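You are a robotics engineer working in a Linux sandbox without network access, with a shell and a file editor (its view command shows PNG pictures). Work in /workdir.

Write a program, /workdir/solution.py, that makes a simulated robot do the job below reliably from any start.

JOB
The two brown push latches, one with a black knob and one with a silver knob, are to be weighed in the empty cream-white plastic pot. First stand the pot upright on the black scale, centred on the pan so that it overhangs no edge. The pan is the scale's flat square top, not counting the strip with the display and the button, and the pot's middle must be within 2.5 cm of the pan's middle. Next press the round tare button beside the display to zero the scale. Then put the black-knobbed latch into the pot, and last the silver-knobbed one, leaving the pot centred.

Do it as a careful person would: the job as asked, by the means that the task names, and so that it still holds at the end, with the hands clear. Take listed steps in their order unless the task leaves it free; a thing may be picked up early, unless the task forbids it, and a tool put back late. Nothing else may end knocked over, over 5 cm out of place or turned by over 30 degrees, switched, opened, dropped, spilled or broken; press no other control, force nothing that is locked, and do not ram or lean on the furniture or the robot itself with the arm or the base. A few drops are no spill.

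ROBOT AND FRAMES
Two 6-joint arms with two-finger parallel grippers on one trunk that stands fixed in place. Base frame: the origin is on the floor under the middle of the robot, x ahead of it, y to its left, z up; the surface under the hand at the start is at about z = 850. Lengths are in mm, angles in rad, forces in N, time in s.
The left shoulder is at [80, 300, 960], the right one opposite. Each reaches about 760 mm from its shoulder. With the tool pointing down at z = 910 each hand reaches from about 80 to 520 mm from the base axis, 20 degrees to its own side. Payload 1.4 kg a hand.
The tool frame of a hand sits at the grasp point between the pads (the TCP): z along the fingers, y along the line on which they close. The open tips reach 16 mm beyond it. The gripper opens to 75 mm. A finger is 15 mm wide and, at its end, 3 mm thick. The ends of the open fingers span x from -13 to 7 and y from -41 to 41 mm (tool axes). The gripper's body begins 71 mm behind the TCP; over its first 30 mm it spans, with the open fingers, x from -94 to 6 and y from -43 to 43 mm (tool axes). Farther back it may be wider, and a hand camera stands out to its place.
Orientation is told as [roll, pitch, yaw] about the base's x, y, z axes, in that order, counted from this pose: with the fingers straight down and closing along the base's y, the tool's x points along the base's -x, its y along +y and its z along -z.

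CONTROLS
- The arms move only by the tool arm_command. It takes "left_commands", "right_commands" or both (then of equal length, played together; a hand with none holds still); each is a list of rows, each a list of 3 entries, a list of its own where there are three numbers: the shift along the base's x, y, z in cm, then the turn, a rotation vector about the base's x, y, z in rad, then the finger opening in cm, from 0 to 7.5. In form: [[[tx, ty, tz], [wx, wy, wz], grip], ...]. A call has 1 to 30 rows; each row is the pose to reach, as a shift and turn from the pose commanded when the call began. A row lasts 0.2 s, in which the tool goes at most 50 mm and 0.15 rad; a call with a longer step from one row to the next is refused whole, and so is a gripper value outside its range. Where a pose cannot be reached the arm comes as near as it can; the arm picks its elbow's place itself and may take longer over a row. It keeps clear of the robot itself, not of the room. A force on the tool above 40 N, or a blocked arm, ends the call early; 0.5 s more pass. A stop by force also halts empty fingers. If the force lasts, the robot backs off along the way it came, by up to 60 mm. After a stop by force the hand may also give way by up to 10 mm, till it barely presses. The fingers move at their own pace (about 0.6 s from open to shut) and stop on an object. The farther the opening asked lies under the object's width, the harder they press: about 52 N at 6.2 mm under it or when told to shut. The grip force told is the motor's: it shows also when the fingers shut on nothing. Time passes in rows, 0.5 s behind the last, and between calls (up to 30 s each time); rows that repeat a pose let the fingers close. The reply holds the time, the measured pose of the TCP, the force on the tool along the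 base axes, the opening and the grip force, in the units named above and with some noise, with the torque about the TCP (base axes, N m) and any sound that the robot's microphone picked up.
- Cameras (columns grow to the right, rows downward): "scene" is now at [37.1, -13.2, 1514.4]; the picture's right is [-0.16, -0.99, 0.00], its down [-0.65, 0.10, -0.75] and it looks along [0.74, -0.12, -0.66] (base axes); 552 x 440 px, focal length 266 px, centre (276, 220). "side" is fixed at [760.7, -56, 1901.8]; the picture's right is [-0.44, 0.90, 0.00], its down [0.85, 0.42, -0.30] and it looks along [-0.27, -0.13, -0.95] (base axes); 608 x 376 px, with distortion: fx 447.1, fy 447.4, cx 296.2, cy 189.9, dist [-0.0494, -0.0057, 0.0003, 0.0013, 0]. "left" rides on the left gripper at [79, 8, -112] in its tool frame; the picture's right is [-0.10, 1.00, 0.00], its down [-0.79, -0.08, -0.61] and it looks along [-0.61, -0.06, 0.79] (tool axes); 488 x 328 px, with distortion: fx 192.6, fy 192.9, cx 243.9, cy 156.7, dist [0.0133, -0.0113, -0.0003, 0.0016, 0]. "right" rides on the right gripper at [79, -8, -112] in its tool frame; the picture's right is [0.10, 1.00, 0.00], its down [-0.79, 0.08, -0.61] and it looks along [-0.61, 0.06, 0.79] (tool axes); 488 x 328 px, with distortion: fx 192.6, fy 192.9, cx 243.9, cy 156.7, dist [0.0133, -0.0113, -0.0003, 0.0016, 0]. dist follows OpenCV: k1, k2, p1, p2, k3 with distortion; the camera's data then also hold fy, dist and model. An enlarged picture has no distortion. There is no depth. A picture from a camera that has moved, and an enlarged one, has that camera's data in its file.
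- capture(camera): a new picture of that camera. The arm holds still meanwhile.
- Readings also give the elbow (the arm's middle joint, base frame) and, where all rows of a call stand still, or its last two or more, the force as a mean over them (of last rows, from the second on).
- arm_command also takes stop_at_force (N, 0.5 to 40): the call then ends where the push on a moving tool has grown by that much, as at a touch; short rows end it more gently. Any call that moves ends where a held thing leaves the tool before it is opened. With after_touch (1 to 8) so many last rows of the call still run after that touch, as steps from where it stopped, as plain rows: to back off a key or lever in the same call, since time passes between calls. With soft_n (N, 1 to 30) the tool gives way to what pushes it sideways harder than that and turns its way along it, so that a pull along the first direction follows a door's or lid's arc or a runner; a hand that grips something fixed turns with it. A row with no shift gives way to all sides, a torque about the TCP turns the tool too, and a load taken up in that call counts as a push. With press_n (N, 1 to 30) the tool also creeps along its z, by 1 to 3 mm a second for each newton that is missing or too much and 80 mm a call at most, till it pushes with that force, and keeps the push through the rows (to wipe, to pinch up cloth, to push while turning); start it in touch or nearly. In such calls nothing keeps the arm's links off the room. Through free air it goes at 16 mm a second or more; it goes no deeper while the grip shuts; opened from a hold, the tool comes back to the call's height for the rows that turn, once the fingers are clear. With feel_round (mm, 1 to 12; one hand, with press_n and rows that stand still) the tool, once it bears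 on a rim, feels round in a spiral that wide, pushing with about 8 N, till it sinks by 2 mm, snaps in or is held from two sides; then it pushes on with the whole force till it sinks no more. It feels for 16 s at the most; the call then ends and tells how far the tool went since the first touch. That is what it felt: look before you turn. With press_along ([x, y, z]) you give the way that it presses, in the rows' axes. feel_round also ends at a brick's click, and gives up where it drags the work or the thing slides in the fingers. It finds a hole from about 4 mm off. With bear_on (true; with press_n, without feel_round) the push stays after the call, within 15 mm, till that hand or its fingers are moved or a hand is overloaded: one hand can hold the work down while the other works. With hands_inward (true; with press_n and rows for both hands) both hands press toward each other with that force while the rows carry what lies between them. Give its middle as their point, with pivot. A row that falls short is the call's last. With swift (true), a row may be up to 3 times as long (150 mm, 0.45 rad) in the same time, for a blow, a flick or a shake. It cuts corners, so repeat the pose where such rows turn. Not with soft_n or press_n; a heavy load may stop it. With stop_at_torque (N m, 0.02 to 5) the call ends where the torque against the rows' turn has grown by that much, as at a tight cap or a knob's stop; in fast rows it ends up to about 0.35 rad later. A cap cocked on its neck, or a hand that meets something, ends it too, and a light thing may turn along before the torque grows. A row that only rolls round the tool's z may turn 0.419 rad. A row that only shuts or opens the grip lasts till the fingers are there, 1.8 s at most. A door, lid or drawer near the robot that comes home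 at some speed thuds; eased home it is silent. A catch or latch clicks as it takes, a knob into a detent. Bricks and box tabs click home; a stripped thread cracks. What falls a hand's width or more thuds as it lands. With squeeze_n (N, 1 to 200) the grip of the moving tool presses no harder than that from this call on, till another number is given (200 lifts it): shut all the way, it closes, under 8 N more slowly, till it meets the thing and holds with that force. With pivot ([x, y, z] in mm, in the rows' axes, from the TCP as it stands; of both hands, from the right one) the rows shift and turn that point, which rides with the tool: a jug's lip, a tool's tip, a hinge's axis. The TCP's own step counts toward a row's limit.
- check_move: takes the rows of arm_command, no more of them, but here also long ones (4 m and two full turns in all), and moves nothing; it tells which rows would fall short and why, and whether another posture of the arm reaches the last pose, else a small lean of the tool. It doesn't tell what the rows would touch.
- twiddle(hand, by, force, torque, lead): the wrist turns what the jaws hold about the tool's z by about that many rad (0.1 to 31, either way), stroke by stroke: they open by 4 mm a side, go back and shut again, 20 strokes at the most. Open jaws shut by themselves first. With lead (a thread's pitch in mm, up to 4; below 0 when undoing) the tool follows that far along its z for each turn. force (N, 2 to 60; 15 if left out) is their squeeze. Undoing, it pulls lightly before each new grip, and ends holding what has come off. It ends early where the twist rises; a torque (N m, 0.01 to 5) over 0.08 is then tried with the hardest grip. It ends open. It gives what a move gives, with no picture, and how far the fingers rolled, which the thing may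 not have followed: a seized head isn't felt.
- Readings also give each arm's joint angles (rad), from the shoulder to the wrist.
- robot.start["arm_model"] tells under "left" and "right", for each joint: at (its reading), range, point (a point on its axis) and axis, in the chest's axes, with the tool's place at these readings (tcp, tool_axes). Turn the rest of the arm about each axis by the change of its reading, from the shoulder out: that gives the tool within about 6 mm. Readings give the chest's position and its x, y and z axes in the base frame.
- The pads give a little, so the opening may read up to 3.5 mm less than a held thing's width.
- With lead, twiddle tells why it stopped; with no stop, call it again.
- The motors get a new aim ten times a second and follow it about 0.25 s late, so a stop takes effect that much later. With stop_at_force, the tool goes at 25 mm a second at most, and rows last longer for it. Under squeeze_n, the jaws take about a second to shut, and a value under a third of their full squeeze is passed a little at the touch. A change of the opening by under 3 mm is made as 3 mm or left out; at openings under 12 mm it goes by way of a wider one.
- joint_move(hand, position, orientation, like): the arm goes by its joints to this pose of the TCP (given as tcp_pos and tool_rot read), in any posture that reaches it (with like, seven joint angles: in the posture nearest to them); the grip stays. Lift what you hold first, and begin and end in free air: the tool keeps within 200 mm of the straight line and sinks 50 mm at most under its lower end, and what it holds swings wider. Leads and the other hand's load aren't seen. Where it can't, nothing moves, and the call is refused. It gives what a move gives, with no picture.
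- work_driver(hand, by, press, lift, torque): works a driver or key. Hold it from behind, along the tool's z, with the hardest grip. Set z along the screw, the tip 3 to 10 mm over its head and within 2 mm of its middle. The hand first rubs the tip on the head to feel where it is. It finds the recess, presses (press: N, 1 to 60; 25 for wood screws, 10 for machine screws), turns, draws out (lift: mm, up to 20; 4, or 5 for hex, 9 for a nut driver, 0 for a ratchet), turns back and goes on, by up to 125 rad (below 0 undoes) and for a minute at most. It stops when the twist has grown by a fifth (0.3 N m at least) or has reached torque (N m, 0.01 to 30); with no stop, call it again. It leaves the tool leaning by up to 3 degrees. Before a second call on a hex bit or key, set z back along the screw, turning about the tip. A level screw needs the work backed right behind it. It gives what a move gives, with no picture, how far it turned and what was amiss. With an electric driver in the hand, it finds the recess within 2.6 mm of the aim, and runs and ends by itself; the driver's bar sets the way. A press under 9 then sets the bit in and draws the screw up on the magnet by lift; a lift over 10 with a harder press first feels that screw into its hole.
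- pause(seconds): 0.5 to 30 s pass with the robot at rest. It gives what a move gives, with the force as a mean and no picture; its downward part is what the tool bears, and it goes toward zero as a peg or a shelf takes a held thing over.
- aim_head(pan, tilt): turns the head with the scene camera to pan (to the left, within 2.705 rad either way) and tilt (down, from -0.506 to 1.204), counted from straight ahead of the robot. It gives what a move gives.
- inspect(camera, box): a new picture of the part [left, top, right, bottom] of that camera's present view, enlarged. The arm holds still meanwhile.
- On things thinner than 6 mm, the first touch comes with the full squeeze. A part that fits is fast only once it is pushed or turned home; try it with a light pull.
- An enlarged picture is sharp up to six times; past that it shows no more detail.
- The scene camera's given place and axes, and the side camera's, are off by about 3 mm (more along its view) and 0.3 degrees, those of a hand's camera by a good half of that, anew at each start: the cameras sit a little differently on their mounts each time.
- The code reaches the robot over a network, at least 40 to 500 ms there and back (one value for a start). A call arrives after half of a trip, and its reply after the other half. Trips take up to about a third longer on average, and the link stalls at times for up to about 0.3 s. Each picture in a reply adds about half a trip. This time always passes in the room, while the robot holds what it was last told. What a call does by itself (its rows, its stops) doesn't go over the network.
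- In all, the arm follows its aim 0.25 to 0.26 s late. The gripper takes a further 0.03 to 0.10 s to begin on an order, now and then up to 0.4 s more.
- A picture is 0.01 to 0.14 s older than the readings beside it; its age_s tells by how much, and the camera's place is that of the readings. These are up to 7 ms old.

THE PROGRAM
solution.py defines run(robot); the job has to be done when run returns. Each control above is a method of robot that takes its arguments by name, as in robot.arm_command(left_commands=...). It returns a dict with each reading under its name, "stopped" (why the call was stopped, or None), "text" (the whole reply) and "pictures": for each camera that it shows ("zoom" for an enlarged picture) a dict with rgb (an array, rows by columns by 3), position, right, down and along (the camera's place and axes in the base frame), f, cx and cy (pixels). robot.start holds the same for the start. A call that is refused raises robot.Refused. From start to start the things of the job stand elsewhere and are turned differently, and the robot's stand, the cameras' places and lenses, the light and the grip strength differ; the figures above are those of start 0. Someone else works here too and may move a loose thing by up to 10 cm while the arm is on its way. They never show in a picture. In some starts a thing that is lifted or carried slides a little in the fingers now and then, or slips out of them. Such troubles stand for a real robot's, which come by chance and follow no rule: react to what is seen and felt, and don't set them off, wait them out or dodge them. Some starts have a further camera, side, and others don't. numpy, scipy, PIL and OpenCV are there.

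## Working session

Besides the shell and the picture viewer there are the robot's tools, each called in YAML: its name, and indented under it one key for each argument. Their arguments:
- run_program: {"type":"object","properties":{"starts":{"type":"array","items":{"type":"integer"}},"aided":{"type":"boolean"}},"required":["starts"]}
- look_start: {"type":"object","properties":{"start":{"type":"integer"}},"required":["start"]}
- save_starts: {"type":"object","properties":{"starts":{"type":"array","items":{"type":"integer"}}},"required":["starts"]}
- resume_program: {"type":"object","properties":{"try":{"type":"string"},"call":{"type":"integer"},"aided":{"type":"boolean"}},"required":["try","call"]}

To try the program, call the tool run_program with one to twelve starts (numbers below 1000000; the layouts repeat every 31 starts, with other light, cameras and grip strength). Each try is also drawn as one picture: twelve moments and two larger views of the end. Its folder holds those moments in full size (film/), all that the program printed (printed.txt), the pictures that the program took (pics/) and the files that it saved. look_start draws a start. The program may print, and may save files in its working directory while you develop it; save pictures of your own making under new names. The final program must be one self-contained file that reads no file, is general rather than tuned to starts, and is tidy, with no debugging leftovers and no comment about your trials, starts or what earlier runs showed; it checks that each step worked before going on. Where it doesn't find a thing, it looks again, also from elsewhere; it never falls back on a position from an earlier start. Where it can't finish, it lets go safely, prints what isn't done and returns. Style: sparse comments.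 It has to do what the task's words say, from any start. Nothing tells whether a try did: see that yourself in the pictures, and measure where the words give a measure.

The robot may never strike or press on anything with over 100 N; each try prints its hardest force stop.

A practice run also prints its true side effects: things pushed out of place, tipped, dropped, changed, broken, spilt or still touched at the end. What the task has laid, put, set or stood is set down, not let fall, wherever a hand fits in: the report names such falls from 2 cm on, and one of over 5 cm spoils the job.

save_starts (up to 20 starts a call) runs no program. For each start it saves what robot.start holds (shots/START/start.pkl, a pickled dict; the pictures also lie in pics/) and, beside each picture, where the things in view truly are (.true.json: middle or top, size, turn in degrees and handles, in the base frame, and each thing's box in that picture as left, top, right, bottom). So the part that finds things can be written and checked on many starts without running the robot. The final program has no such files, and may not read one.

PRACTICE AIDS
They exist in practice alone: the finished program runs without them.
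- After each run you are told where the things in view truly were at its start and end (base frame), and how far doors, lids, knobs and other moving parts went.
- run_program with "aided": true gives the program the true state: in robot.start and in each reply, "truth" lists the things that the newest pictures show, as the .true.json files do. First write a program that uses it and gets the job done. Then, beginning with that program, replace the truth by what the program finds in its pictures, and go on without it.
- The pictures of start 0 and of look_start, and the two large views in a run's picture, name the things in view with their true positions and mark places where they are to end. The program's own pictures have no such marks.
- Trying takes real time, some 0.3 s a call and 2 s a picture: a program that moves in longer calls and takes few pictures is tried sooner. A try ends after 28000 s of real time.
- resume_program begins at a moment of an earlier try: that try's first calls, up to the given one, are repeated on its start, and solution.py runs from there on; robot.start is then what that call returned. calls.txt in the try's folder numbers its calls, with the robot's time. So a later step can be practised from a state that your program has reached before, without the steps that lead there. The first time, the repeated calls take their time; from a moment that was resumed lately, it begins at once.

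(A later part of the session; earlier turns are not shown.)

```bash
cd /workdir && cat src/p2_vision.py
```

```text
# ---------------------------------------------------------------- pictures

def blur(image, sigma):
    return cv2.GaussianBlur(image, (0, 0), sigma)


def soft_step(value, width):
    return 0.5 + 0.5 * np.tanh(value / width)


def disc(radius):
    return cv2.getStructuringElement(cv2.MORPH_ELLIPSE, (2 * radius + 1, 2 * radius + 1))


def lookup(image, uv):
    u, v = np.moveaxis(np.float32(uv).reshape(len(uv), -1, 2), -1, 0)
    values = cv2.remap(image, u, v, cv2.INTER_LINEAR, borderMode=cv2.BORDER_REPLICATE)
    return values.reshape(uv.shape[:-1] + image.shape[2:])


def best_match(scores):
    row, column = np.unravel_index(scores.argmax(), scores.shape)
    return scores[row, column], row, column


def peaks(scores, spacing, least):
    """Rows and columns of the local maxima, the highest first."""
    places = np.argwhere((scores == cv2.dilate(scores, disc(spacing))) & (scores > least))
    return sorted(places, key=lambda place: -scores[tuple(place)])


def camera_pose(picture):
    axes = np.column_stack([picture['right'], picture['down'], picture['along']])
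    return Pose(picture['position'], Rotation.from_matrix(axes).as_matrix())


class View:
    """A picture without lens distortion, and the pose of its camera."""

    def __init__(self, picture, pose=None):
        self.pose = pose or camera_pose(picture)
        self.f, self.centre = picture['f'], np.array([picture['cx'], picture['cy']])
        rgb = np.ascontiguousarray(picture['rgb'])
        if picture.get('dist') is not None:
            lens, plain = (np.array([[self.f, 0, self.centre[0]], [0, fy, self.centre[1]], [0, 0, 1]])
                           for fy in (picture['fy'], self.f))
            rgb = cv2.undistort(rgb, lens, np.asarray(picture['dist'], float), None, plain)
        self.rgb = rgb.astype(np.float32) + 6
        self.size = np.array(rgb.shape[1::-1])
        self.usable = np.pad(np.ones(self.size[::-1] - 6, np.float32), 3)

    def project(self, points, pose=None):
        local = (pose or self.pose).inverse()(points)
        return self.centre + self.f * local[..., :2] / np.maximum(local[..., 2:], 1.0)

    def rays(self, uv):
        return np.concatenate([(uv - self.centre) / self.f, np.ones_like(uv[..., :1])], -1) @ self.pose.R.T

    def on_level(self, uv, z):
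        rays = self.rays(np.asarray(uv, float))
        return self.pose.p + rays * (z - self.pose.p[2]) / np.minimum(rays[..., 2:], -1e-3)

    def within(self, uv):
        return lookup(self.usable, uv) > 0.5

    def hide(self, solid):
        """Leaves out the part of the picture that a convex solid covers."""
        hull = cv2.convexHull(np.int32(self.project(solid)))
        cv2.fillConvexPoly(self.usable, hull, 0)
        cv2.polylines(self.usable, [hull], True, 0, 7)

    def pixels_per_mm(self, point):
        return self.f / max(self.pose.inverse()(point)[2], 20.0)

    def flatten(self, plane, half, step=1.0):
        """The picture laid onto a plane's x (rows) and y (columns), and where it has content."""
        x, y = np.meshgrid(*(np.arange(-h, h + step / 2, step) for h in half), indexing='ij')
        uv = self.project(plane(np.stack([x, y, 0 * x], -1)))
        return lookup(self.rgb, uv), self.within(uv)


def wood_colour(rgb, valid=True):
    r, g, b = np.moveaxis(rgb, -1, 0)
    likely = valid & (r > 1.35 * b) & (r < 3 * b) & (r > 1.1 * g) & (r < 1.55 * g) & (r > 70)
    return np.median(rgb[likely] if likely.sum() > 200 else rgb.reshape(-1, 3), axis=0)


def shades(rgb, wood):
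    """How much lighter and how much greyer than the wood each pixel is."""
    ratio = np.log(blur(rgb, 0.8) / wood)
    return ratio.mean(-1), ratio[..., 2] + 2 * ratio[..., 1] - 3 * ratio[..., 0]


def wooden(light, grey):
    """Where the shades are those of wood; glare makes it lighter and greyer together."""
    return (light > -0.7) & (grey > -0.4) & (grey < 0.39 + 1.2 * np.maximum(light, 0))


# ---------------------------------------------------------------- fitting shapes to edges

def outline(view, pose, solid, spacing, sign=0):
    """Samples of a convex solid's outline: its own points, outward image normals, contrast sign."""
    uv = view.project(pose(solid))
    order = cv2.convexHull(uv.astype(np.float32), returnPoints=False).ravel()
    order = np.r_[order, order[0]]
    sides = np.diff(uv[order], axis=0)
    run = np.r_[0, np.cumsum(norm(sides))]
    at = np.arange(0.5, run[-1], spacing * view.pixels_per_mm(pose.p))
    side = np.searchsorted(run, at) - 1
    points = np.column_stack([np.interp(at, run, solid[order, k]) for k in range(3)])
    normals = sides[side][:, ::-1] * (1, -1) / norm(sides[side])[:, None]
    return np.c_[points, normals, np.full(len(at), sign)]


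def covered(view, pose, solid, points):
    hull = cv2.convexHull(view.project(pose(solid)).astype(np.float32))
    return np.array([cv2.pointPolygonTest(hull, tuple(map(float, uv)), True) > -1.5
                     for uv in view.project(points)], bool)


def fit_edges(view, shape, pose, freedom, reaches, contrast=0.04):
    """Moves a shape onto the picture's edges. Gives its pose and the share of edges that were met."""
    freedom = np.maximum(freedom, 1e-6)
    start, step = pose, np.zeros(6)
    scale = view.pixels_per_mm(pose.p)
    image = blur(view.rgb, max(0.6, 0.35 * scale))
    tolerance = max(0.8 * scale, 0.8)
    for reach in reaches:
        samples = shape.edges(view, pose)
        samples = samples[view.within(view.project(pose(samples[:, :3])))]
        if len(samples) < 12:
            return pose, 0.0
        points, normals, signs = samples[:, :3], samples[:, 3:5], samples[:, 5:]
        uv = view.project(pose(points))
        span = max(reach * scale, 2.5)
        offsets = np.arange(-span, span + 0.25, 0.5)
        probe = uv[:, None] + normals[:, None] * offsets[:, None]
        gap = normals[:, None] * max(0.6 * scale, 0.8)
        inner, outer = lookup(image, probe - gap), lookup(image, probe + gap)
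        change = (inner - outer) / (inner + outer).mean(1, keepdims=True) * 2
        unburnt = np.minimum(inner, outer) < BURNT_OUT
        light = (change * unburnt).sum(-1) / np.maximum(unburnt.sum(-1), 1)
        tint = 1.5 * norm(change - light[..., None])
        strength = np.where(signs == 0, np.hypot(light, tint), np.maximum(signs * light, 0))
        peak = (strength * np.exp(-0.7 * (offsets / span) ** 2)).argmax(1)
        weights = strength ** 3 * (np.abs(offsets - offsets[peak][:, None]) <= tolerance) + 1e-12
        found = (uv * normals).sum(1) + (weights * offsets).sum(1) / weights.sum(1)
        seen = np.clip(strength[np.arange(len(peak)), peak] / contrast - 0.5, 0, 1)

        def misses(trial):
            return (view.project(start.nudged(trial)(points)) * normals).sum(1) - found

        step = least_squares(lambda s: np.r_[seen * misses(s) / max(span / 4, tolerance / 2), s / freedom],
                             step, x_scale=freedom, loss='cauchy', max_nfev=12).x
        pose = start.nudged(step)
    met = seen * (np.abs(misses(step)) < tolerance)
    excused = (1 - met) * (np.maximum(inner, outer)[:, len(offsets) // 2].min(-1) > BURNT_OUT)
    return pose, float(met.sum() / (len(met) - shape.glare * excused.sum()))


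def sweep(view, shape, poses, shifts):
    """The poses, each at the shift where its outline lies best along the picture's edges; the best first."""
    sigma = max(view.pixels_per_mm(poses[0].p), 1.0)
    slopes = np.dstack(np.gradient(blur(np.log(view.rgb.mean(-1)), sigma))[::-1]) * 2.5 * sigma / shape.contrast
    trials = []
    for pose in poses:
        samples = shape.edges(view, pose)
        uv = view.project(pose(samples[:, :3]) + shifts[:, None])
        slope, seen = lookup(slopes, uv), view.within(uv)
        across, whole = (slope * samples[:, 3:5]).sum(-1) ** 2, (slope ** 2).sum(-1)
        scores = (seen * (2 * across - whole) / (whole + 1)).sum(1) / (seen.sum(1) + 30) - norm(shifts) / 500
        trials.append((scores.max(), pose.shifted(shifts[scores.argmax()])))
    return [pose for _, pose in sorted(trials, key=lambda trial: -trial[0])]


def track(view, shape, poses, shifts, freedom):
    """The best fit of a shape that is expected at the first pose but may be at any, moved by any shift."""
    starts = poses[:1] + sweep(view, shape, poses, shifts)[:10]
    fits = [fit_edges(view, shape, start, freedom, (4, 3, 2, 1.5), 0.08) for start in starts]
    if shape is LATCH:
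        fits = [(pose, met * darkness(view, pose)) for pose, met in fits]
    return max(fits, key=lambda fit: fit[1] - norm(poses[0].step_to(fit[0]) / (400, 400, 400, 12, 12, 12)))


def lying(shift, yaw):
    return np.array([shift, shift, 0, 0, 0, yaw])


def scale_edges(view, pose):
    return outline(view, pose, SCALE_TOP, 5)


def pot_edges(view, pose):
    wall = outline(view, pose, POT_SOLID, 6)
    eye = pose.inverse()(view.pose.p) - POT_H * Z
    if eye[2] < 0.25 * norm(eye):
        return wall
    return np.r_[wall[wall[:, 2] < POT_H - 3],
                 outline(view, pose, circle(POT_R, POT_H, 48), 5, 1),
                 outline(view, pose, circle(POT_INNER_R, POT_H, 48), 5, -1)]


def latch_order(view, pose):
    """The latch's parts from the farthest to the nearest."""
    eye = pose.inverse()(view.pose.p)
    depth = {'body': 0, 'knob': eye[2] - BODY_HALF[2], 'bolt': eye[0] - BODY_HALF[0]}
    return sorted(depth, key=depth.get)


def latch_edges(view, pose):
    order, samples = latch_order(view, pose), []
    for k, name in enumerate(order):
        part = outline(view, pose, LATCH_SOLIDS[name], 2)
        for nearer in order[k + 1:]:
            part = part[~covered(view, pose, LATCH_SOLIDS[nearer], pose(part[:, :3]))]
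        samples.append(part)
    return np.concatenate(samples)


# ---------------------------------------------------------------- the things

# Glare tells how far an edge that is lost in a burnt-out patch is forgiven.
Shape = namedtuple('Shape', 'name edges points contrast glare freedom')
POT = Shape('pot', pot_edges, POT_SOLID, 0.06, 0.85, [5, 5, 3, 0, 0, 0])
LATCH = Shape('latch', latch_edges, LATCH_POINTS, 0.2, 0, [4, 4, 2, 0, 0, 0.08])
SCALE = Shape('scale', scale_edges, SCALE_TOP, 0.2, 0.85, lying(4, 0.02))
Latch = namedtuple('Latch', 'pose score knob_light')


def latch_labels(view, pose):
    """The picture's pixels by part: 1 for the body, 2 for the knob, 3 for the bolt."""
    labels = np.zeros(view.usable.shape, np.uint8)
    for name in latch_order(view, pose):
        hull = cv2.convexHull(np.int32(view.project(pose(LATCH_SOLIDS[name])).round()))
        cv2.fillConvexPoly(labels, hull, 1 + list(LATCH_SOLIDS).index(name))
    return labels


def darkness(view, pose):
    """How far the picture is dark where the latch's body would be, from 0 to 1."""
    light, body = view.rgb.mean(-1), latch_labels(view, pose) * view.usable == 1
    return min((light[body] < 0.68 * np.percentile(light, 80)).sum() / (0.85 * body.sum() + 1), 1)


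def judge_latch(view, pose, met):
    """Scores a fit by its edges and its brown body, and tells how much lighter than that the knob is."""
    labels, scale = latch_labels(view, pose), view.pixels_per_mm(pose.p)
    body, knob = labels == 1, labels == 2
    margin = (cv2.dilate(labels, disc(max(2, round(5 * scale)))) > 0) & (labels == 0)
    if not body.any():
        return Latch(pose, 0.0, np.nan)
    light, grey = shades(view.rgb, wood_colour(view.rgb))
    brown = soft_step(-0.3 - light, 0.15) * soft_step(0.55 - grey, 0.15)
    knob_light = np.percentile(light[knob], 70) - np.median(light[body]) if knob.sum() > 60 * scale ** 2 else np.nan
    inside, outside = brown[body].mean(), brown[margin].mean()
    return Latch(pose, met * min(inside / 0.7, 1) ** 2 * (1 + inside - outside) / 2, knob_light)


def resting_latch(place, floor, rest, yaw):
    R = turn(Z * yaw) @ rest
    return Pose([place[0], place[1], floor - (LATCH_POINTS @ R[2]).min()], R)


def find_latch(view, place, floor):
    """The latch near a place: upright if that explains the picture, else in whichever way it lies."""
    fits, span = [], np.arange(-25, 26, 2.5)
    for rests, freedom in ((LATCH_RESTS[:1], lying(5, 0.15)), (LATCH_RESTS[1:], [5, 5, 0, 0.04, 0.04, 0.15])):
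        poses = [resting_latch(place, floor, rest, yaw) for rest in rests for yaw in np.radians(np.arange(0, 360, 10))]
        for start in sweep(view, LATCH, poses, lattice(span, span, (0,)))[:3 + 2 * len(rests)]:
            fits.append(judge_latch(view, *fit_edges(view, LATCH, start, freedom, (3, 2, 1.5), 0.08)))
        best = max(fits, key=lambda fit: fit.score + 0.07 * upright(fit.pose))
        if best.score > 0.66:
            break
    return best


def latch_holds(held, opening):
    """The ways in which flat pads this far apart can hold the latch, starting from its pose in the tool's frame."""
    faces = np.r_[held.R.T[1:], -held.R.T[1:]]
    squared = Pose(PAD, turn(np.cross(faces[faces[:, 1].argmax()], Y))) @ Pose(-PAD) @ held
    if abs(held.R[1, 2]) > 0.7:
        return [squared]
    spun = [held @ Pose(KNOB, turn(Z * spin)) @ Pose(-KNOB) for spin in 0.17 * outward(7)]
    return [pose.shifted(-Y * pose(KNOB)[1]) for pose in (spun if opening < 29 else [squared])]


def pot_holds(held):
    """The same for the pot, which hinges on the fingers' tips once it has slid down to them."""
    hinge = np.cross(held.R[:, 2], Y)
    return [Pose(PAD, turn(hinge * angle)) @ Pose(-PAD) @ held for angle in 0.08 * outward(3)]


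def find_hold(view, shape, held, opening, down):
    """How a thing sits in the fingers, where it may have slid and swung; all is in the tool's frame."""
    holds, swings = pot_holds(held), 0.13 * outward(4)
    if shape is LATCH:
        lever = held.p - PAD
        hanging = np.arctan2(np.cross(lever, down)[1], lever[::2] @ down[::2])
        holds = latch_holds(held, opening)
        swings = np.r_[swings, np.sign(hanging) * np.arange(0.65, abs(hanging) + 0.5, 0.13)]
    poses = [Pose(PAD, turn(Y * swing)) @ Pose(-PAD) @ hold for swing in swings for hold in holds]
    shifts = lattice(np.arange(-20, 26, 2.5), (0,), np.arange(-10, 26, 2.5))
    wobble = 0.08 if len(holds) > 1 else 0.04
    pose, met = track(view, shape, poses, shifts, [3, 2, 3, wobble, 0.08, wobble])
    if shape is POT:
        pose.R = turn(np.cross(held.R[:, 2], pose.R[:, 2])) @ held.R
    return pose, met


def upright(pose):
    return pose.R[2, 2] > 0.995


def rim_match(image, valid):
    """Score and place of the best thin bright ring of the pot's size, at 1 mm a pixel."""
    light = blur(np.log(image[..., 1] + image[..., 2]), 0.7)
    ridge = np.minimum(cv2.morphologyEx(light, cv2.MORPH_TOPHAT, disc(4)) / 0.08, 1) * valid
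    radius = np.hypot(*np.mgrid[-56:57, -56:57])
    ring, inside = np.abs(radius - (POT_R + POT_INNER_R) / 2) < 1.3, (radius > 37) & (radius < 43)
    kernel = (ring / ring.sum() - inside / inside.sum()).astype(np.float32)
    return best_match(cv2.filter2D(ridge.astype(np.float32), -1, kernel))


def find_pot(view, place, floor):
    """The pot near a place: standing on the floor's level, else leaning on something."""
    leans = [[0 * Z], [lean * d for lean in (0.16, 0.32) for d in circle(1, 0, 8)]]
    best = (None, 0.0)
    for group, freedom in zip(leans, (lying(6, 0), [6, 6, 6, 0.1, 0.1, 0])):
        trials = []
        for lean in group:
            foot = floor if not lean.any() else BENCH_Z + POT_R * norm(lean)
            rim = Pose([place[0], place[1], foot + POT_H], turn(lean))
            score, row, column = rim_match(*view.flatten(rim, (110, 110)))
            trials.append((score, rim @ Pose([row - 110, column - 110, -POT_H])))
        for _, start in sorted(trials, key=lambda trial: -trial[0])[:3]:
            pose, met = fit_edges(view, POT, start, freedom, (5, 3, 2, 1.5))
            if met > best[1] and upright(pose) == upright(start):
                best = pose, met
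        if best[1] > 0.7:
            break
    return best


def facing_right_way(view, scale):
    """The scale's pose, turned by half a turn if the lettered button shows at the other end."""
    def lettering(pose):
        patch = np.log(view.flatten(pose @ Pose(BUTTON), (7, 7), 0.5)[0].mean(-1))
        return (np.percentile(patch, 95) - np.percentile(patch, 30)) * (2 + pose.R[0, 0])

    return max((scale, scale @ Pose(R=turn(Z * np.pi))), key=lettering)


def display_ink(view, scale):
    """The display's dark strokes, upright, from 0 to 1; None where they cannot be made out."""
    image, valid = view.flatten(scale @ Pose(DISPLAY, turn(Z * np.pi)), (10.5, 28), 0.35)
    light = blur(np.log(image.mean(-1)), 1.0)
    ink = cv2.morphologyEx(light, cv2.MORPH_BLACKHAT, disc(8))
    strongest = np.percentile(ink, 97)
    if not valid.all() or strongest < max(0.06, 5 * np.median(ink)):
        return None
    return np.minimum(ink / strongest, 1)


def ink_change(before, after):
    """How much two pictures of the display differ at most, from 0 to 1."""
    _, row, column = best_match(cv2.matchTemplate(np.pad(after, 5), before, cv2.TM_CCORR))
    after = np.pad(after, 5)[row:row + before.shape[0], column:column + before.shape[1]]
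    return np.abs(blur(after - before, 2)).max()


# ---------------------------------------------------------------- the bench

def grain(image, mask, fine, coarse):
    mask = mask.astype(np.float32)
    fine, coarse = (blur(image * mask, sigma) / (blur(mask, sigma) + 1e-3) for sigma in (fine, coarse))
    return (fine - coarse) * mask


def match_patches(first, second, usable, half, reach):
    """Where patches of the first image lie in the second, and how firmly in each direction."""
    second = np.pad(second, reach)
    sources, targets, firmness = [], [], []
    for v, u in itertools.product(*(range(half, n - half, 12) for n in first.shape)):
        patch = np.s_[v - half:v + half + 1, u - half:u + half + 1]
        if usable[patch].mean() < 0.75:
            continue
        around = second[v - half:v + half + 1 + 2 * reach, u - half:u + half + 1 + 2 * reach]
        scores = cv2.matchTemplate(around, first[patch], cv2.TM_CCOEFF_NORMED)
        score, j, i = best_match(scores)
        if score < 0.5 or min(i, j) == 0 or max(i, j) == 2 * reach:
            continue
        s = scores[j - 1:j + 2, i - 1:i + 2].astype(float)
        cross = (s[0, 2] + s[2, 0] - s[0, 0] - s[2, 2]) / 4
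        bend = np.array([[2 * score - s[1, 0] - s[1, 2], cross], [cross, 2 * score - s[0, 1] - s[2, 1]]])
        if np.linalg.eigvalsh(bend)[0] < 1e-3:
            continue
        fraction = np.linalg.solve(bend, [s[1, 2] - s[1, 0], s[2, 1] - s[0, 1]]) / 2
        if np.abs(fraction).max() < 1.5:
            sources.append((u, v))
            targets.append(fraction + (u + i - reach, v + j - reach))
            firmness.append(np.linalg.cholesky(bend / 0.1).T)
    return np.array(sources), np.array(targets), np.array(firmness)


class Bench:
    """The bench top seen from above, at 1 mm a pixel, pieced together from several views."""
    MIDDLE, HALF = np.array([590.0, -50.0, BENCH_Z]), np.array([350, 700])

    def __init__(self, views):
        self.views = views
        self.rgb, self.valid = self.layer(BENCH_Z)
        self.colour = wood_colour(self.rgb, self.valid)
        light, self.grey = shades(self.rgb, self.colour)
        plain = self.valid & wooden(light, self.grey)
        around = cv2.resize(ndimage.median_filter(np.where(plain, light, 0)[::8, ::8], 19), light.shape[::-1])
        self.light = light - around
        bare = (plain & (self.light > -0.35)).astype(np.uint8)
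        self.bare = cv2.morphologyEx(bare, cv2.MORPH_CLOSE, disc(5))
        self.texture = np.log(self.rgb.mean(-1))
        parts = ndimage.label(cv2.morphologyEx(self.bare[::4, ::4], cv2.MORPH_OPEN, np.ones((5, 33), np.uint8)))[0]
        largest = parts == np.bincount(parts[parts > 0], minlength=2).argmax()
        hull = cv2.convexHull(np.int32(4 * np.argwhere(largest)[:, ::-1]))
        self.top = cv2.erode(cv2.fillConvexPoly(np.zeros_like(bare), hull, 1), disc(12))

    def layer(self, z):
        rgb, valid = np.ones((*(2 * self.HALF + 1), 3), np.float32), False
        for view in self.views:
            image, inside = view.flatten(Pose([*self.MIDDLE[:2], z]), self.HALF)
            rgb[inside], valid = image[inside], valid | inside
        return rgb, valid

    def place(self, row, column, z=BENCH_Z):
        return np.r_[self.MIDDLE[:2] - self.HALF + (row, column), z]

    @classmethod
    def pixel(cls, points):
        return (points[..., :2] - cls.MIDDLE[:2] + cls.HALF)[..., ::-1]

    def pot_guess(self, floor):
        return self.place(*rim_match(*self.layer(floor + POT_H))[1:], floor)

    def scale_guesses(self):
        """Poses of the patches of the scale's size that are not wood, the likeliest first."""
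        rgb, valid = self.layer(PAN_Z - 4)
        other = np.where(valid, soft_step(shades(rgb, self.colour)[1] - 0.45, 0.15), 1)[::4, ::4]
        grid = 4 * np.moveaxis(np.mgrid[-42:43, -42:43], 0, -1)
        yaws, scores = np.radians(np.arange(-90, 90, 5)), []
        for yaw in yaws:
            beyond = (np.abs(grid @ turn(Z * yaw)[:2, :2]) - SCALE_HALF).max(-1)
            inside, round_it = (beyond < -3) & (beyond > -40), (beyond > 5) & (beyond < 24)
            scores.append(cv2.filter2D(np.float32(other), -1, inside / inside.sum() - round_it / round_it.sum()))
        return [Pose(self.place(4 * row, 4 * column), turn(Z * yaws[np.argmax(scores, 0)[row, column]]))
                for row, column in peaks(np.max(scores, 0), 15, 0.25)[:4]]

    def latch_guesses(self):
        """Middles of the brown patches of about a latch's size, the likeliest first."""
        brown = (self.valid & (self.light < -0.35) & (self.grey < 0.58) & (self.grey > -0.4)).astype(np.uint8)
        brown = cv2.morphologyEx(brown, cv2.MORPH_OPEN, disc(3)).astype(np.float32)
        amount = blur(brown * self.top, 15) - blur(brown, 45)
        return [self.place(*peak) for peak in peaks(amount, 25, 0.1)[:8]]

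    def clutter(self, solids):
        """Distance from the dark things on the bench other than these."""
        dark = np.uint8((self.light < -0.3) & (self.grey > 0.5)) & self.top
        for solid in solids:
            uv = self.views[0].project(np.r_[solid, solid * (1, 1, 0) + BENCH_Z * Z])
            shadow = self.pixel(self.views[0].on_level(uv, BENCH_Z))
            cv2.fillConvexPoly(dark, cv2.convexHull(np.int32(shadow)), 0)
        return cv2.distanceTransform(1 - cv2.morphologyEx(dark, cv2.MORPH_OPEN, disc(6)), cv2.DIST_L2, 3)

    def locate(self, view, tool, step):
        """Matches a hand camera's picture with the wood's grain.

        Refines a step from the believed to the true tool pose. Gives it with its covariance, or None.
        """
        mount = tool.inverse() @ view.pose
        wood = cv2.morphologyEx(np.uint8(wooden(*shades(view.rgb, wood_colour(view.rgb)))), cv2.MORPH_CLOSE, disc(3))
        wood, texture = cv2.erode(wood, disc(2)) > 0, np.log(view.rgb.mean(-1))
        bare = cv2.erode(self.bare, disc(3)).astype(np.float32)
        uv = np.stack(np.meshgrid(*map(np.arange, view.size)), -1)
        spread = np.array([20, 20, 20, 0.2, 0.2, 0.2])
        for reach, half, fine, coarse in ((22, 22, 1.5, 6), (8, 18, 1.2, 5), (4, 14, 1, 4), (3, 14, 1, 4)):
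            view.pose = tool.nudged(step) @ mount
            ground = view.on_level(uv, BENCH_Z)
            pixels = self.pixel(ground)
            known = (lookup(bare, pixels) > 0.9) & (norm(ground - view.pose.p) < 520)
            seen, mapped, firmness = match_patches(
                grain(texture, wood, fine, coarse), grain(lookup(self.texture, pixels), known, fine, coarse),
                wood & known, half, reach)
            if len(seen) < 12:
                break
            points = view.on_level(mapped, BENCH_Z)

            def misses(trial):
                off = view.project(points, tool.nudged(trial) @ mount) - seen
                return np.r_[np.einsum('nij,nj->ni', firmness, off).ravel(), trial / spread]

            for slack in (reach / 3, 0.5):
                fit = least_squares(misses, step, loss='cauchy', f_scale=slack, x_scale=spread, max_nfev=20)
                step = fit.x
        view.pose = tool @ mount
        if len(seen) < 25:
            return None
        agreeing = np.repeat(norm(fit.fun[:-6].reshape(-1, 2)) < 0.7, 2)
        if agreeing.mean() < 0.55 or agreeing.sum() < 44:
            return None
        slopes = fit.jac[:-6][agreeing]
        return step, np.linalg.inv(slopes.T @ slopes / 4 + np.diag(spread ** -2.0))
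```

```bash
cd /workdir && sed -n 1,290p src/p4_job.py
```

```text
# ---------------------------------------------------------------- planning

def box_gap(points, half):
    beyond = np.abs(points) - half
    return norm(np.maximum(beyond, 0)) + np.minimum(beyond.max(-1), 0)


def floor_at(scale, place):
    return PAN_Z if box_gap(scale.inverse()(place)[:2], SCALE_HALF) < 0 else BENCH_Z


class Room(namedtuple('Room', 'scale pot latches clutter')):
    """What one survey has found. Latches are listed by the knob's colour."""

    def clearance(self, points, wary=True):
        """How far each point is from the nearest thing; wary also counts things of unknown height."""
        gaps = [points[..., 2] - BENCH_Z, box_gap(self.scale.inverse()(points) - 10 * Z, [*SCALE_HALF, 10])]
        gaps += [box_gap(latch.inverse()(points) - 7.5 * Z, [31, 17, 15]) for latch in self.latches.values()]
        if self.pot:
            local = self.pot.inverse()(points)
            gaps.append(box_gap(np.stack([norm(local[..., :2]), local[..., 2] - POT_H / 2], -1), [POT_R, POT_H / 2]))
        if wary:
            gaps.append(np.maximum(lookup(self.clutter, Bench.pixel(points)), points[..., 2] - BENCH_Z - CLUTTER_H))
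        return np.min(gaps, 0)

    def without(self, name):
        return self._replace(pot=None if name == 'pot' else self.pot,
                             latches={key: pose for key, pose in self.latches.items() if key != name})

    def pot_offset(self):
        """How far the pot is from the pan's middle; infinite if it does not stand on the pan."""
        standing = upright(self.pot) and self.pot.p[2] > PAN_Z - 6
        return norm((self.pot.p - self.scale(PAN))[:2]) if standing else np.inf

    def crowding(self, poses, points, ground=0.0):
        """The cost of holding these points of the hand at each pose; nearness to the ground is free."""
        points = np.array([pose(points) for pose in poses])
        points[..., 2] = np.maximum(points[..., 2], ground + 14)
        known, wary = (self.clearance(points, wary).min(1) for wary in (False, True))
        return np.where(known > 2, 0.5 * np.maximum(12 - known, 0) + 0.2 * np.maximum(12 - wary, 0), np.inf)


Grip = namedtuple('Grip', 'pose width opening risk')


def cheapest(plans, trouble, doubt=0):
    """The plan of least cost; doubt blurs the costs, so that a failed plan is not tried for ever."""
    chance = np.random.default_rng(doubt)
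    best = min(plans, key=lambda plan: plan[0] + max(doubt - 1, 0) * chance.random(), default=[np.inf])
    if best[0] == np.inf:
        raise Setback(trouble)
    DBG('plan cost', best[0])
    return best[1:]


def pot_grip(pitch, side):
    """The tool's pose in the pot's frame, with the wall between the fingers."""
    R = tool_axes(0, pitch)
    rim = (finger_points(0) @ R[2]).min() + np.interp(pitch, (0.8, 1.3), (22, 14))
    return Pose([2 - PAD @ R[0], side * (POT_R + POT_INNER_R) / 2, POT_H - rim], R)


def best_heading(arm, room, pot, grip):
    """The cost of holding the pot at this pose, and the pose turned about its axis as suits the arm."""
    leaning = Pose(pot.p, turn(np.cross(Z, pot.R[:, 2])))
    frames = [leaning @ Pose(R=turn(Z * (arm.heading(pot.p) + off))) for off in np.arange(-1.2, 1.21, 0.15)]
    poses = [frame @ grip for frame in frames]
    cost = (arm.chain.strain(poses) + 0.5 * arm.chain.strain([pose.shifted(Z * 40) for pose in poses])
            + room.without('pot').crowding(poses, hand_points(45, 6)))
    return cost.min(), frames[cost.argmin()]


def plan_pot_move(arms, room, goal, doubt):
    """The arm, its grip and the pot's frames before and after taking it to the goal."""
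    plans = []
    for arm, pitch, side in itertools.product(arms, np.radians(np.arange(5, 76, 10)), (1, -1)):
        grip = pot_grip(pitch, side)
        cost, frame = best_heading(arm, room, room.pot, grip)
        if cost < np.inf:
            further_cost, end = best_heading(arm, room, goal, grip)
            plans.append((cost + further_cost + 3 * (pitch - 0.45) ** 2, arm, grip, frame, end))
    return cheapest(plans, 'no hand reaches both the pot and the pan', doubt)


def plan_press(arms, room, doubt):
    """The arm and its pose with a corner of the shut fingers on the button."""
    button, plans = room.scale(BUTTON), []
    options = lattice((-0.4, -0.2, 0, 0.2, 0.4), np.radians(np.arange(10, 61, 5)), (-0.3, 0, 0.3))
    for arm in arms:
        poses = [Pose(button, tool_axes(arm.heading(button) + off, pitch, roll)) @ Pose(-PRESSING_CORNER)
                 for off, pitch, roll in options]
        pressed = [pose.shifted(-Z * PRESS_DEPTH) for pose in poses]
        cost = (arm.chain.strain(poses) + arm.chain.strain([pose.shifted(Z * 40) for pose in poses])
                + room.crowding(pressed, finger_points(0), PAN_Z) + room.crowding(pressed, HOUSING)
                + 2 * (options[:, 1] - 0.5) ** 2 + 3 * options[:, 2] ** 2)
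        plans += [(c, arm, pose) for c, pose in zip(cost, poses)]
    return cheapest(plans, 'no hand reaches the button', doubt)


def latch_grips(latch, floor):
    """Ways to take the latch as it lies."""
    holds = [(latch.R @ Y, x * X, 2 * BODY_HALF[1], floor, abs(x) / 40) for x in (-21, -10, 10, 21)]
    holds += [(latch.R @ Z, 19 * X, 2 * BODY_HALF[2], floor, 0.5), (latch.R @ Z, KNOB * (1, 1, 0.6), 33, floor, 0.8)]
    # A skew or canted grip turns the latch as it shuts, but reaches farther.
    twists = [(Z, skew) for skew in (-0.4, -0.2, 0.2, 0.4)]
    if not upright(latch):
        twists += [(Z, -0.6), (Z, 0.6)] + [(latch.R @ X, cant) for cant in (-0.5, -0.25, 0.25, 0.5)]
    holds += [(turn(about * angle) @ axis, centre, width, ground, 2 + 5 * abs(angle))
              for axis, centre, width, ground, _ in holds if abs(centre[0]) > 15 for about, angle in twists]
    if upright(latch):
        holds += [(axis, KNOB, 2 * KNOB_R, floor + 2 * BODY_HALF[2], 3.5) for axis in circle(1, 0, 24)[:12]]
    grips = []
    for (axis, centre, width, ground, risk), sign in itertools.product(holds, (1, -1)):
        across = sign * axis
        if abs(across[2]) > 0.55:
            continue
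        down = across * across[2] - Z
        level = np.column_stack([np.cross(across, down) / norm(down), across, down / norm(down)])
        for opening, tightness in ((width + 22, 0), (width + 12, 2 + risk)):
            fingers = finger_points(opening, 9)
            for pitch in np.radians([-25, -15, -5, 5, 15, 25, 35, 42, 47, 50, 53, 56]):
                R = level @ turn(-Y * pitch)
                place = latch(centre) - R @ PAD
                tips, housing = (place[2] + (points @ R[2]).min() for points in (fingers, HOUSING))
                rise = max(ground + TIP_CLEARANCE - tips, floor + 6 - housing, -3)
                if rise < 8:
                    grips.append(Grip(Pose(place + Z * rise, R), width, opening, risk + tightness + max(rise, 0) / 5))
    return grips


def way_into_pot(R, held, width, floor):
    """The tool's poses from the pot's foot, over the rim and as deep as it gets, and the cost of letting go there."""
    latch, hand = held(LATCH_POINTS) @ R.T, finger_points(width + RELEASE_WIDENING) @ R.T
    hand = hand[hand[:, 2].argsort()]
    flat = np.float32(np.r_[latch, hand][:, :2])
    fits, too_many = 0, len(hand)
    while too_many - fits > 1:
        count = (fits + too_many) // 2
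        if cv2.minEnclosingCircle(flat[:len(latch) + count])[1] < POT_INNER_R - WALL_CLEARANCE:
            fits = count
        else:
            too_many = count
    deep = max(POT_H + 2 - hand[fits, 2], floor - latch[:, 2].min())
    high = POT_H + 12 - min(latch[:, 2].min(), hand[0, 2])
    poses = []
    for z, inside in ((high, 0), (deep, np.searchsorted(hand[:, 2], POT_H + 2 - deep))):
        middle = cv2.minEnclosingCircle(flat[:len(latch) + inside])[0]
        poses.append(Pose([-middle[0], -middle[1], z], R))
    fall = deep - floor + (latch[:, 2].min() + (R @ held.p)[2] - BODY_HALF[2]) / 2
    on_end = max(abs(R[2] @ held.R[:, 0]) - 0.75, 0)
    return *poses, fall / 6 + max(fall - 30, 0) / 3 + 16 * on_end


def pot_approaches(arm, room):
    """The hand's axes that reach into the pot, with their rough cost."""
    offs = (-0.4, -0.2, 0, 0.2, 0.4)
    axes = [tool_axes(arm.heading(room.pot.p) + off, pitch, roll) for pitch, roll, off
            in lattice(np.radians(np.arange(10, 81, 5)), (-0.8, -0.4, 0, 0.4, 0.8), offs)]
    deep, high = ([Pose(room.pot.p + Z * z - 8 * R[:, 2], R) for R in axes] for z in (80, 135))
    cost = arm.chain.strain(deep) + 0.3 * arm.chain.strain(high) + room.crowding(deep, HOUSING)
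    return [(row.min(), axes[k * len(offs) + row.argmin()])
            for k, row in enumerate(cost.reshape(-1, len(offs))) if row.min() < np.inf]


def plan_release(arm, room, held, width, floor):
    """The hand's axes for setting the held latch down in the pot."""
    ways = [way_into_pot(R, held, width, floor) for _, R in pot_approaches(arm, room)]
    if not ways:
        raise Setback('the pot is out of reach')
    high, deep = ([way[k].shifted(room.pot.p) for way in ways] for k in (0, 1))
    cost = arm.chain.strain(deep) + 0.3 * arm.chain.strain(high) + room.crowding(deep, HOUSING)
    return cheapest([(c + way[2], way[0].R) for c, way in zip(cost, ways)], 'the pot is out of reach')[0]


def plan_latch_move(arms, room, colour, floor, doubt):
    """The arm and its grip, in the latch's frame, for setting the latch down in the pot."""
    latch, others, plans = room.latches[colour], room.without(colour), []
    ground = floor_at(room.scale, latch.p)
    grips = latch_grips(latch, ground)
    hands = {opening: hand_points(opening, 6) for opening in {grip.opening for grip in grips}}
    risks = [grip.risk + others.crowding([grip.pose], hands[grip.opening], ground)[0] for grip in grips]
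    for arm in arms if grips else []:
        costs = arm.chain.strain([grip.pose for grip in grips]) + risks
        usable = [k for k in costs.argsort()[:90] if costs[k] < np.inf]
        approaches = sorted(pot_approaches(arm, room), key=lambda approach: approach[0])[:30] if usable else []
        for k in usable:
            grip = grips[k]._replace(pose=latch.inverse() @ grips[k].pose)
            release = [cost + way_into_pot(R, grip.pose.inverse(), grip.width, floor)[2] for cost, R in approaches]
            plans.append((costs[k] + min(release, default=np.inf), arm, grip))
    return cheapest(plans, f'no hand reaches both the {colour}-knobbed latch and the pot', doubt)


# ---------------------------------------------------------------- looking for the things

def spot_scale(bench, close_up, last):
    """The scale; at first sight also its height, as its apparent size tells it."""
    guesses = bench.scale_guesses()
    if last:
        guesses = [last] + [guess for guess in guesses if norm(guess.p - last.p) < 160]
    fits = []
    for guess in guesses:
        view = close_up(guess.p + 20 * Z, 0.4)
        pose, met = fit_edges(view, SCALE, guess, [10, 10, 0 if last else 8, 0, 0, 0.1], (8, 5, 3, 2, 1.5))
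        DBG('scale', view, scale_edges, pose, met)
        fits.append((met, pose, view))
        if met > 0.68:
            break
    met, pose, view = max(fits, key=lambda fit: fit[0], default=(0, None, None))
    if met < (0.47 if last else 0.6):
        return None
    if not last:
        return facing_right_way(view, pose)
    return pose if pose.R[:, 0] @ last.R[:, 0] > 0 else pose @ Pose(R=turn(Z * np.pi))


def spot_pot(bench, close_up, scale):
    place = bench.pot_guess(PAN_Z)
    if floor_at(scale, place) == BENCH_Z:
        place = bench.pot_guess(BENCH_Z)
    view = close_up(place + 50 * Z, 0.3)
    pose, met = find_pot(view, place, floor_at(scale, place))
    DBG('pot', view, pot_edges, pose, met)
    return pose if met > 0.68 else None


def spot_latches(bench, close_up, room, colours, least):
    """The latches outside the pot by their knob's colour; it has to find the first colour."""
    fits = []
    for place in bench.latch_guesses():
        if len(fits) < len(colours) and not covered(bench.views[0], room.pot, POT_SOLID, [place])[0]:
            view = close_up(place, 0.3)
            fit = find_latch(view, place, floor_at(room.scale, place))
            DBG('latch', view, latch_edges, fit.pose, fit.score, fit.knob_light)
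            on_scale = box_gap(room.scale.inverse()(fit.pose.p)[:2], SCALE_HALF) < -8
            in_sight = on_scale or not covered(view, room.scale, SCALE_SOLID, [fit.pose.p])[0]
            if fit.score > least and in_sight and all(norm(fit.pose.p - other.pose.p) > 25 for other in fits):
                fits.append(fit)

    def agreement(colour, fit):
        unmoved = colour in room.latches and norm(room.latches[colour].p - fit.pose.p) < 10
        return 0.3 * unmoved + np.nan_to_num(fit.knob_light - 0.42) * (1 if colour == 'silver' else -1)

    order = max(itertools.permutations(colours, len(fits)), key=lambda order: sum(map(agreement, order, fits)))
    return {colour: fit.pose for colour, fit in zip(order, fits)} if colours[0] in order else None


# ---------------------------------------------------------------- the job

HEAD_AIMS = ((-0.1, 0.9), (0.15, 0.8), (-0.35, 0.8))


class Job:
    def __init__(self, robot):
        self.robot = robot
        self.arms = [Arm(robot, 'left'), Arm(robot, 'right')]
        self.bench = self.room = self.overview = self.display = None
        self.head_error = 0 * X
        self.vain_searches = self.setbacks = self.centrings = 0
        self.placed = self.tared = self.pressed = self.clicked = False
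        self.to_add, self.carried, self.released = ['black', 'silver'], False, False
        self.refuge = None

    # Looking

    def park(self, arm):
        if norm(arm.pose.p - arm.home.p) > 60:
            arm.withdraw()
            arm.swing(arm.home)

    def zoom(self, place, share):
        """An enlarged view of a place from the head; share is its width over its distance."""
        half = np.array([1, 0.8]) * max(self.overview.f * share, self.overview.size[0] / 6) / 2
        centre = np.clip(self.overview.project(place), half, self.overview.size - half)
        box = np.r_[centre - half, centre + half].astype(int).tolist()
        return self.head_view(self.robot.inspect(camera='scene', box=box)['pictures']['zoom'])

    def head_view(self, picture):
        return View(picture, camera_pose(picture).shifted(self.head_error))

    def map_bench(self):
        pan, tilt = HEAD_AIMS[self.vain_searches % len(HEAD_AIMS)]
        self.robot.aim_head(pan=pan, tilt=tilt)
        self.overview = self.head_view(self.robot.capture(camera='scene')['pictures']['scene'])
        self.bench = Bench([self.overview] + [self.zoom(np.array([550, y, BENCH_Z]), 0.68) for y in (330, -330, 0)])

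    def search(self, name, spot, *known):
        """Looks for a thing from the head and then, if need be, from the hands."""
        found = spot(self.bench, self.zoom, *known)
```

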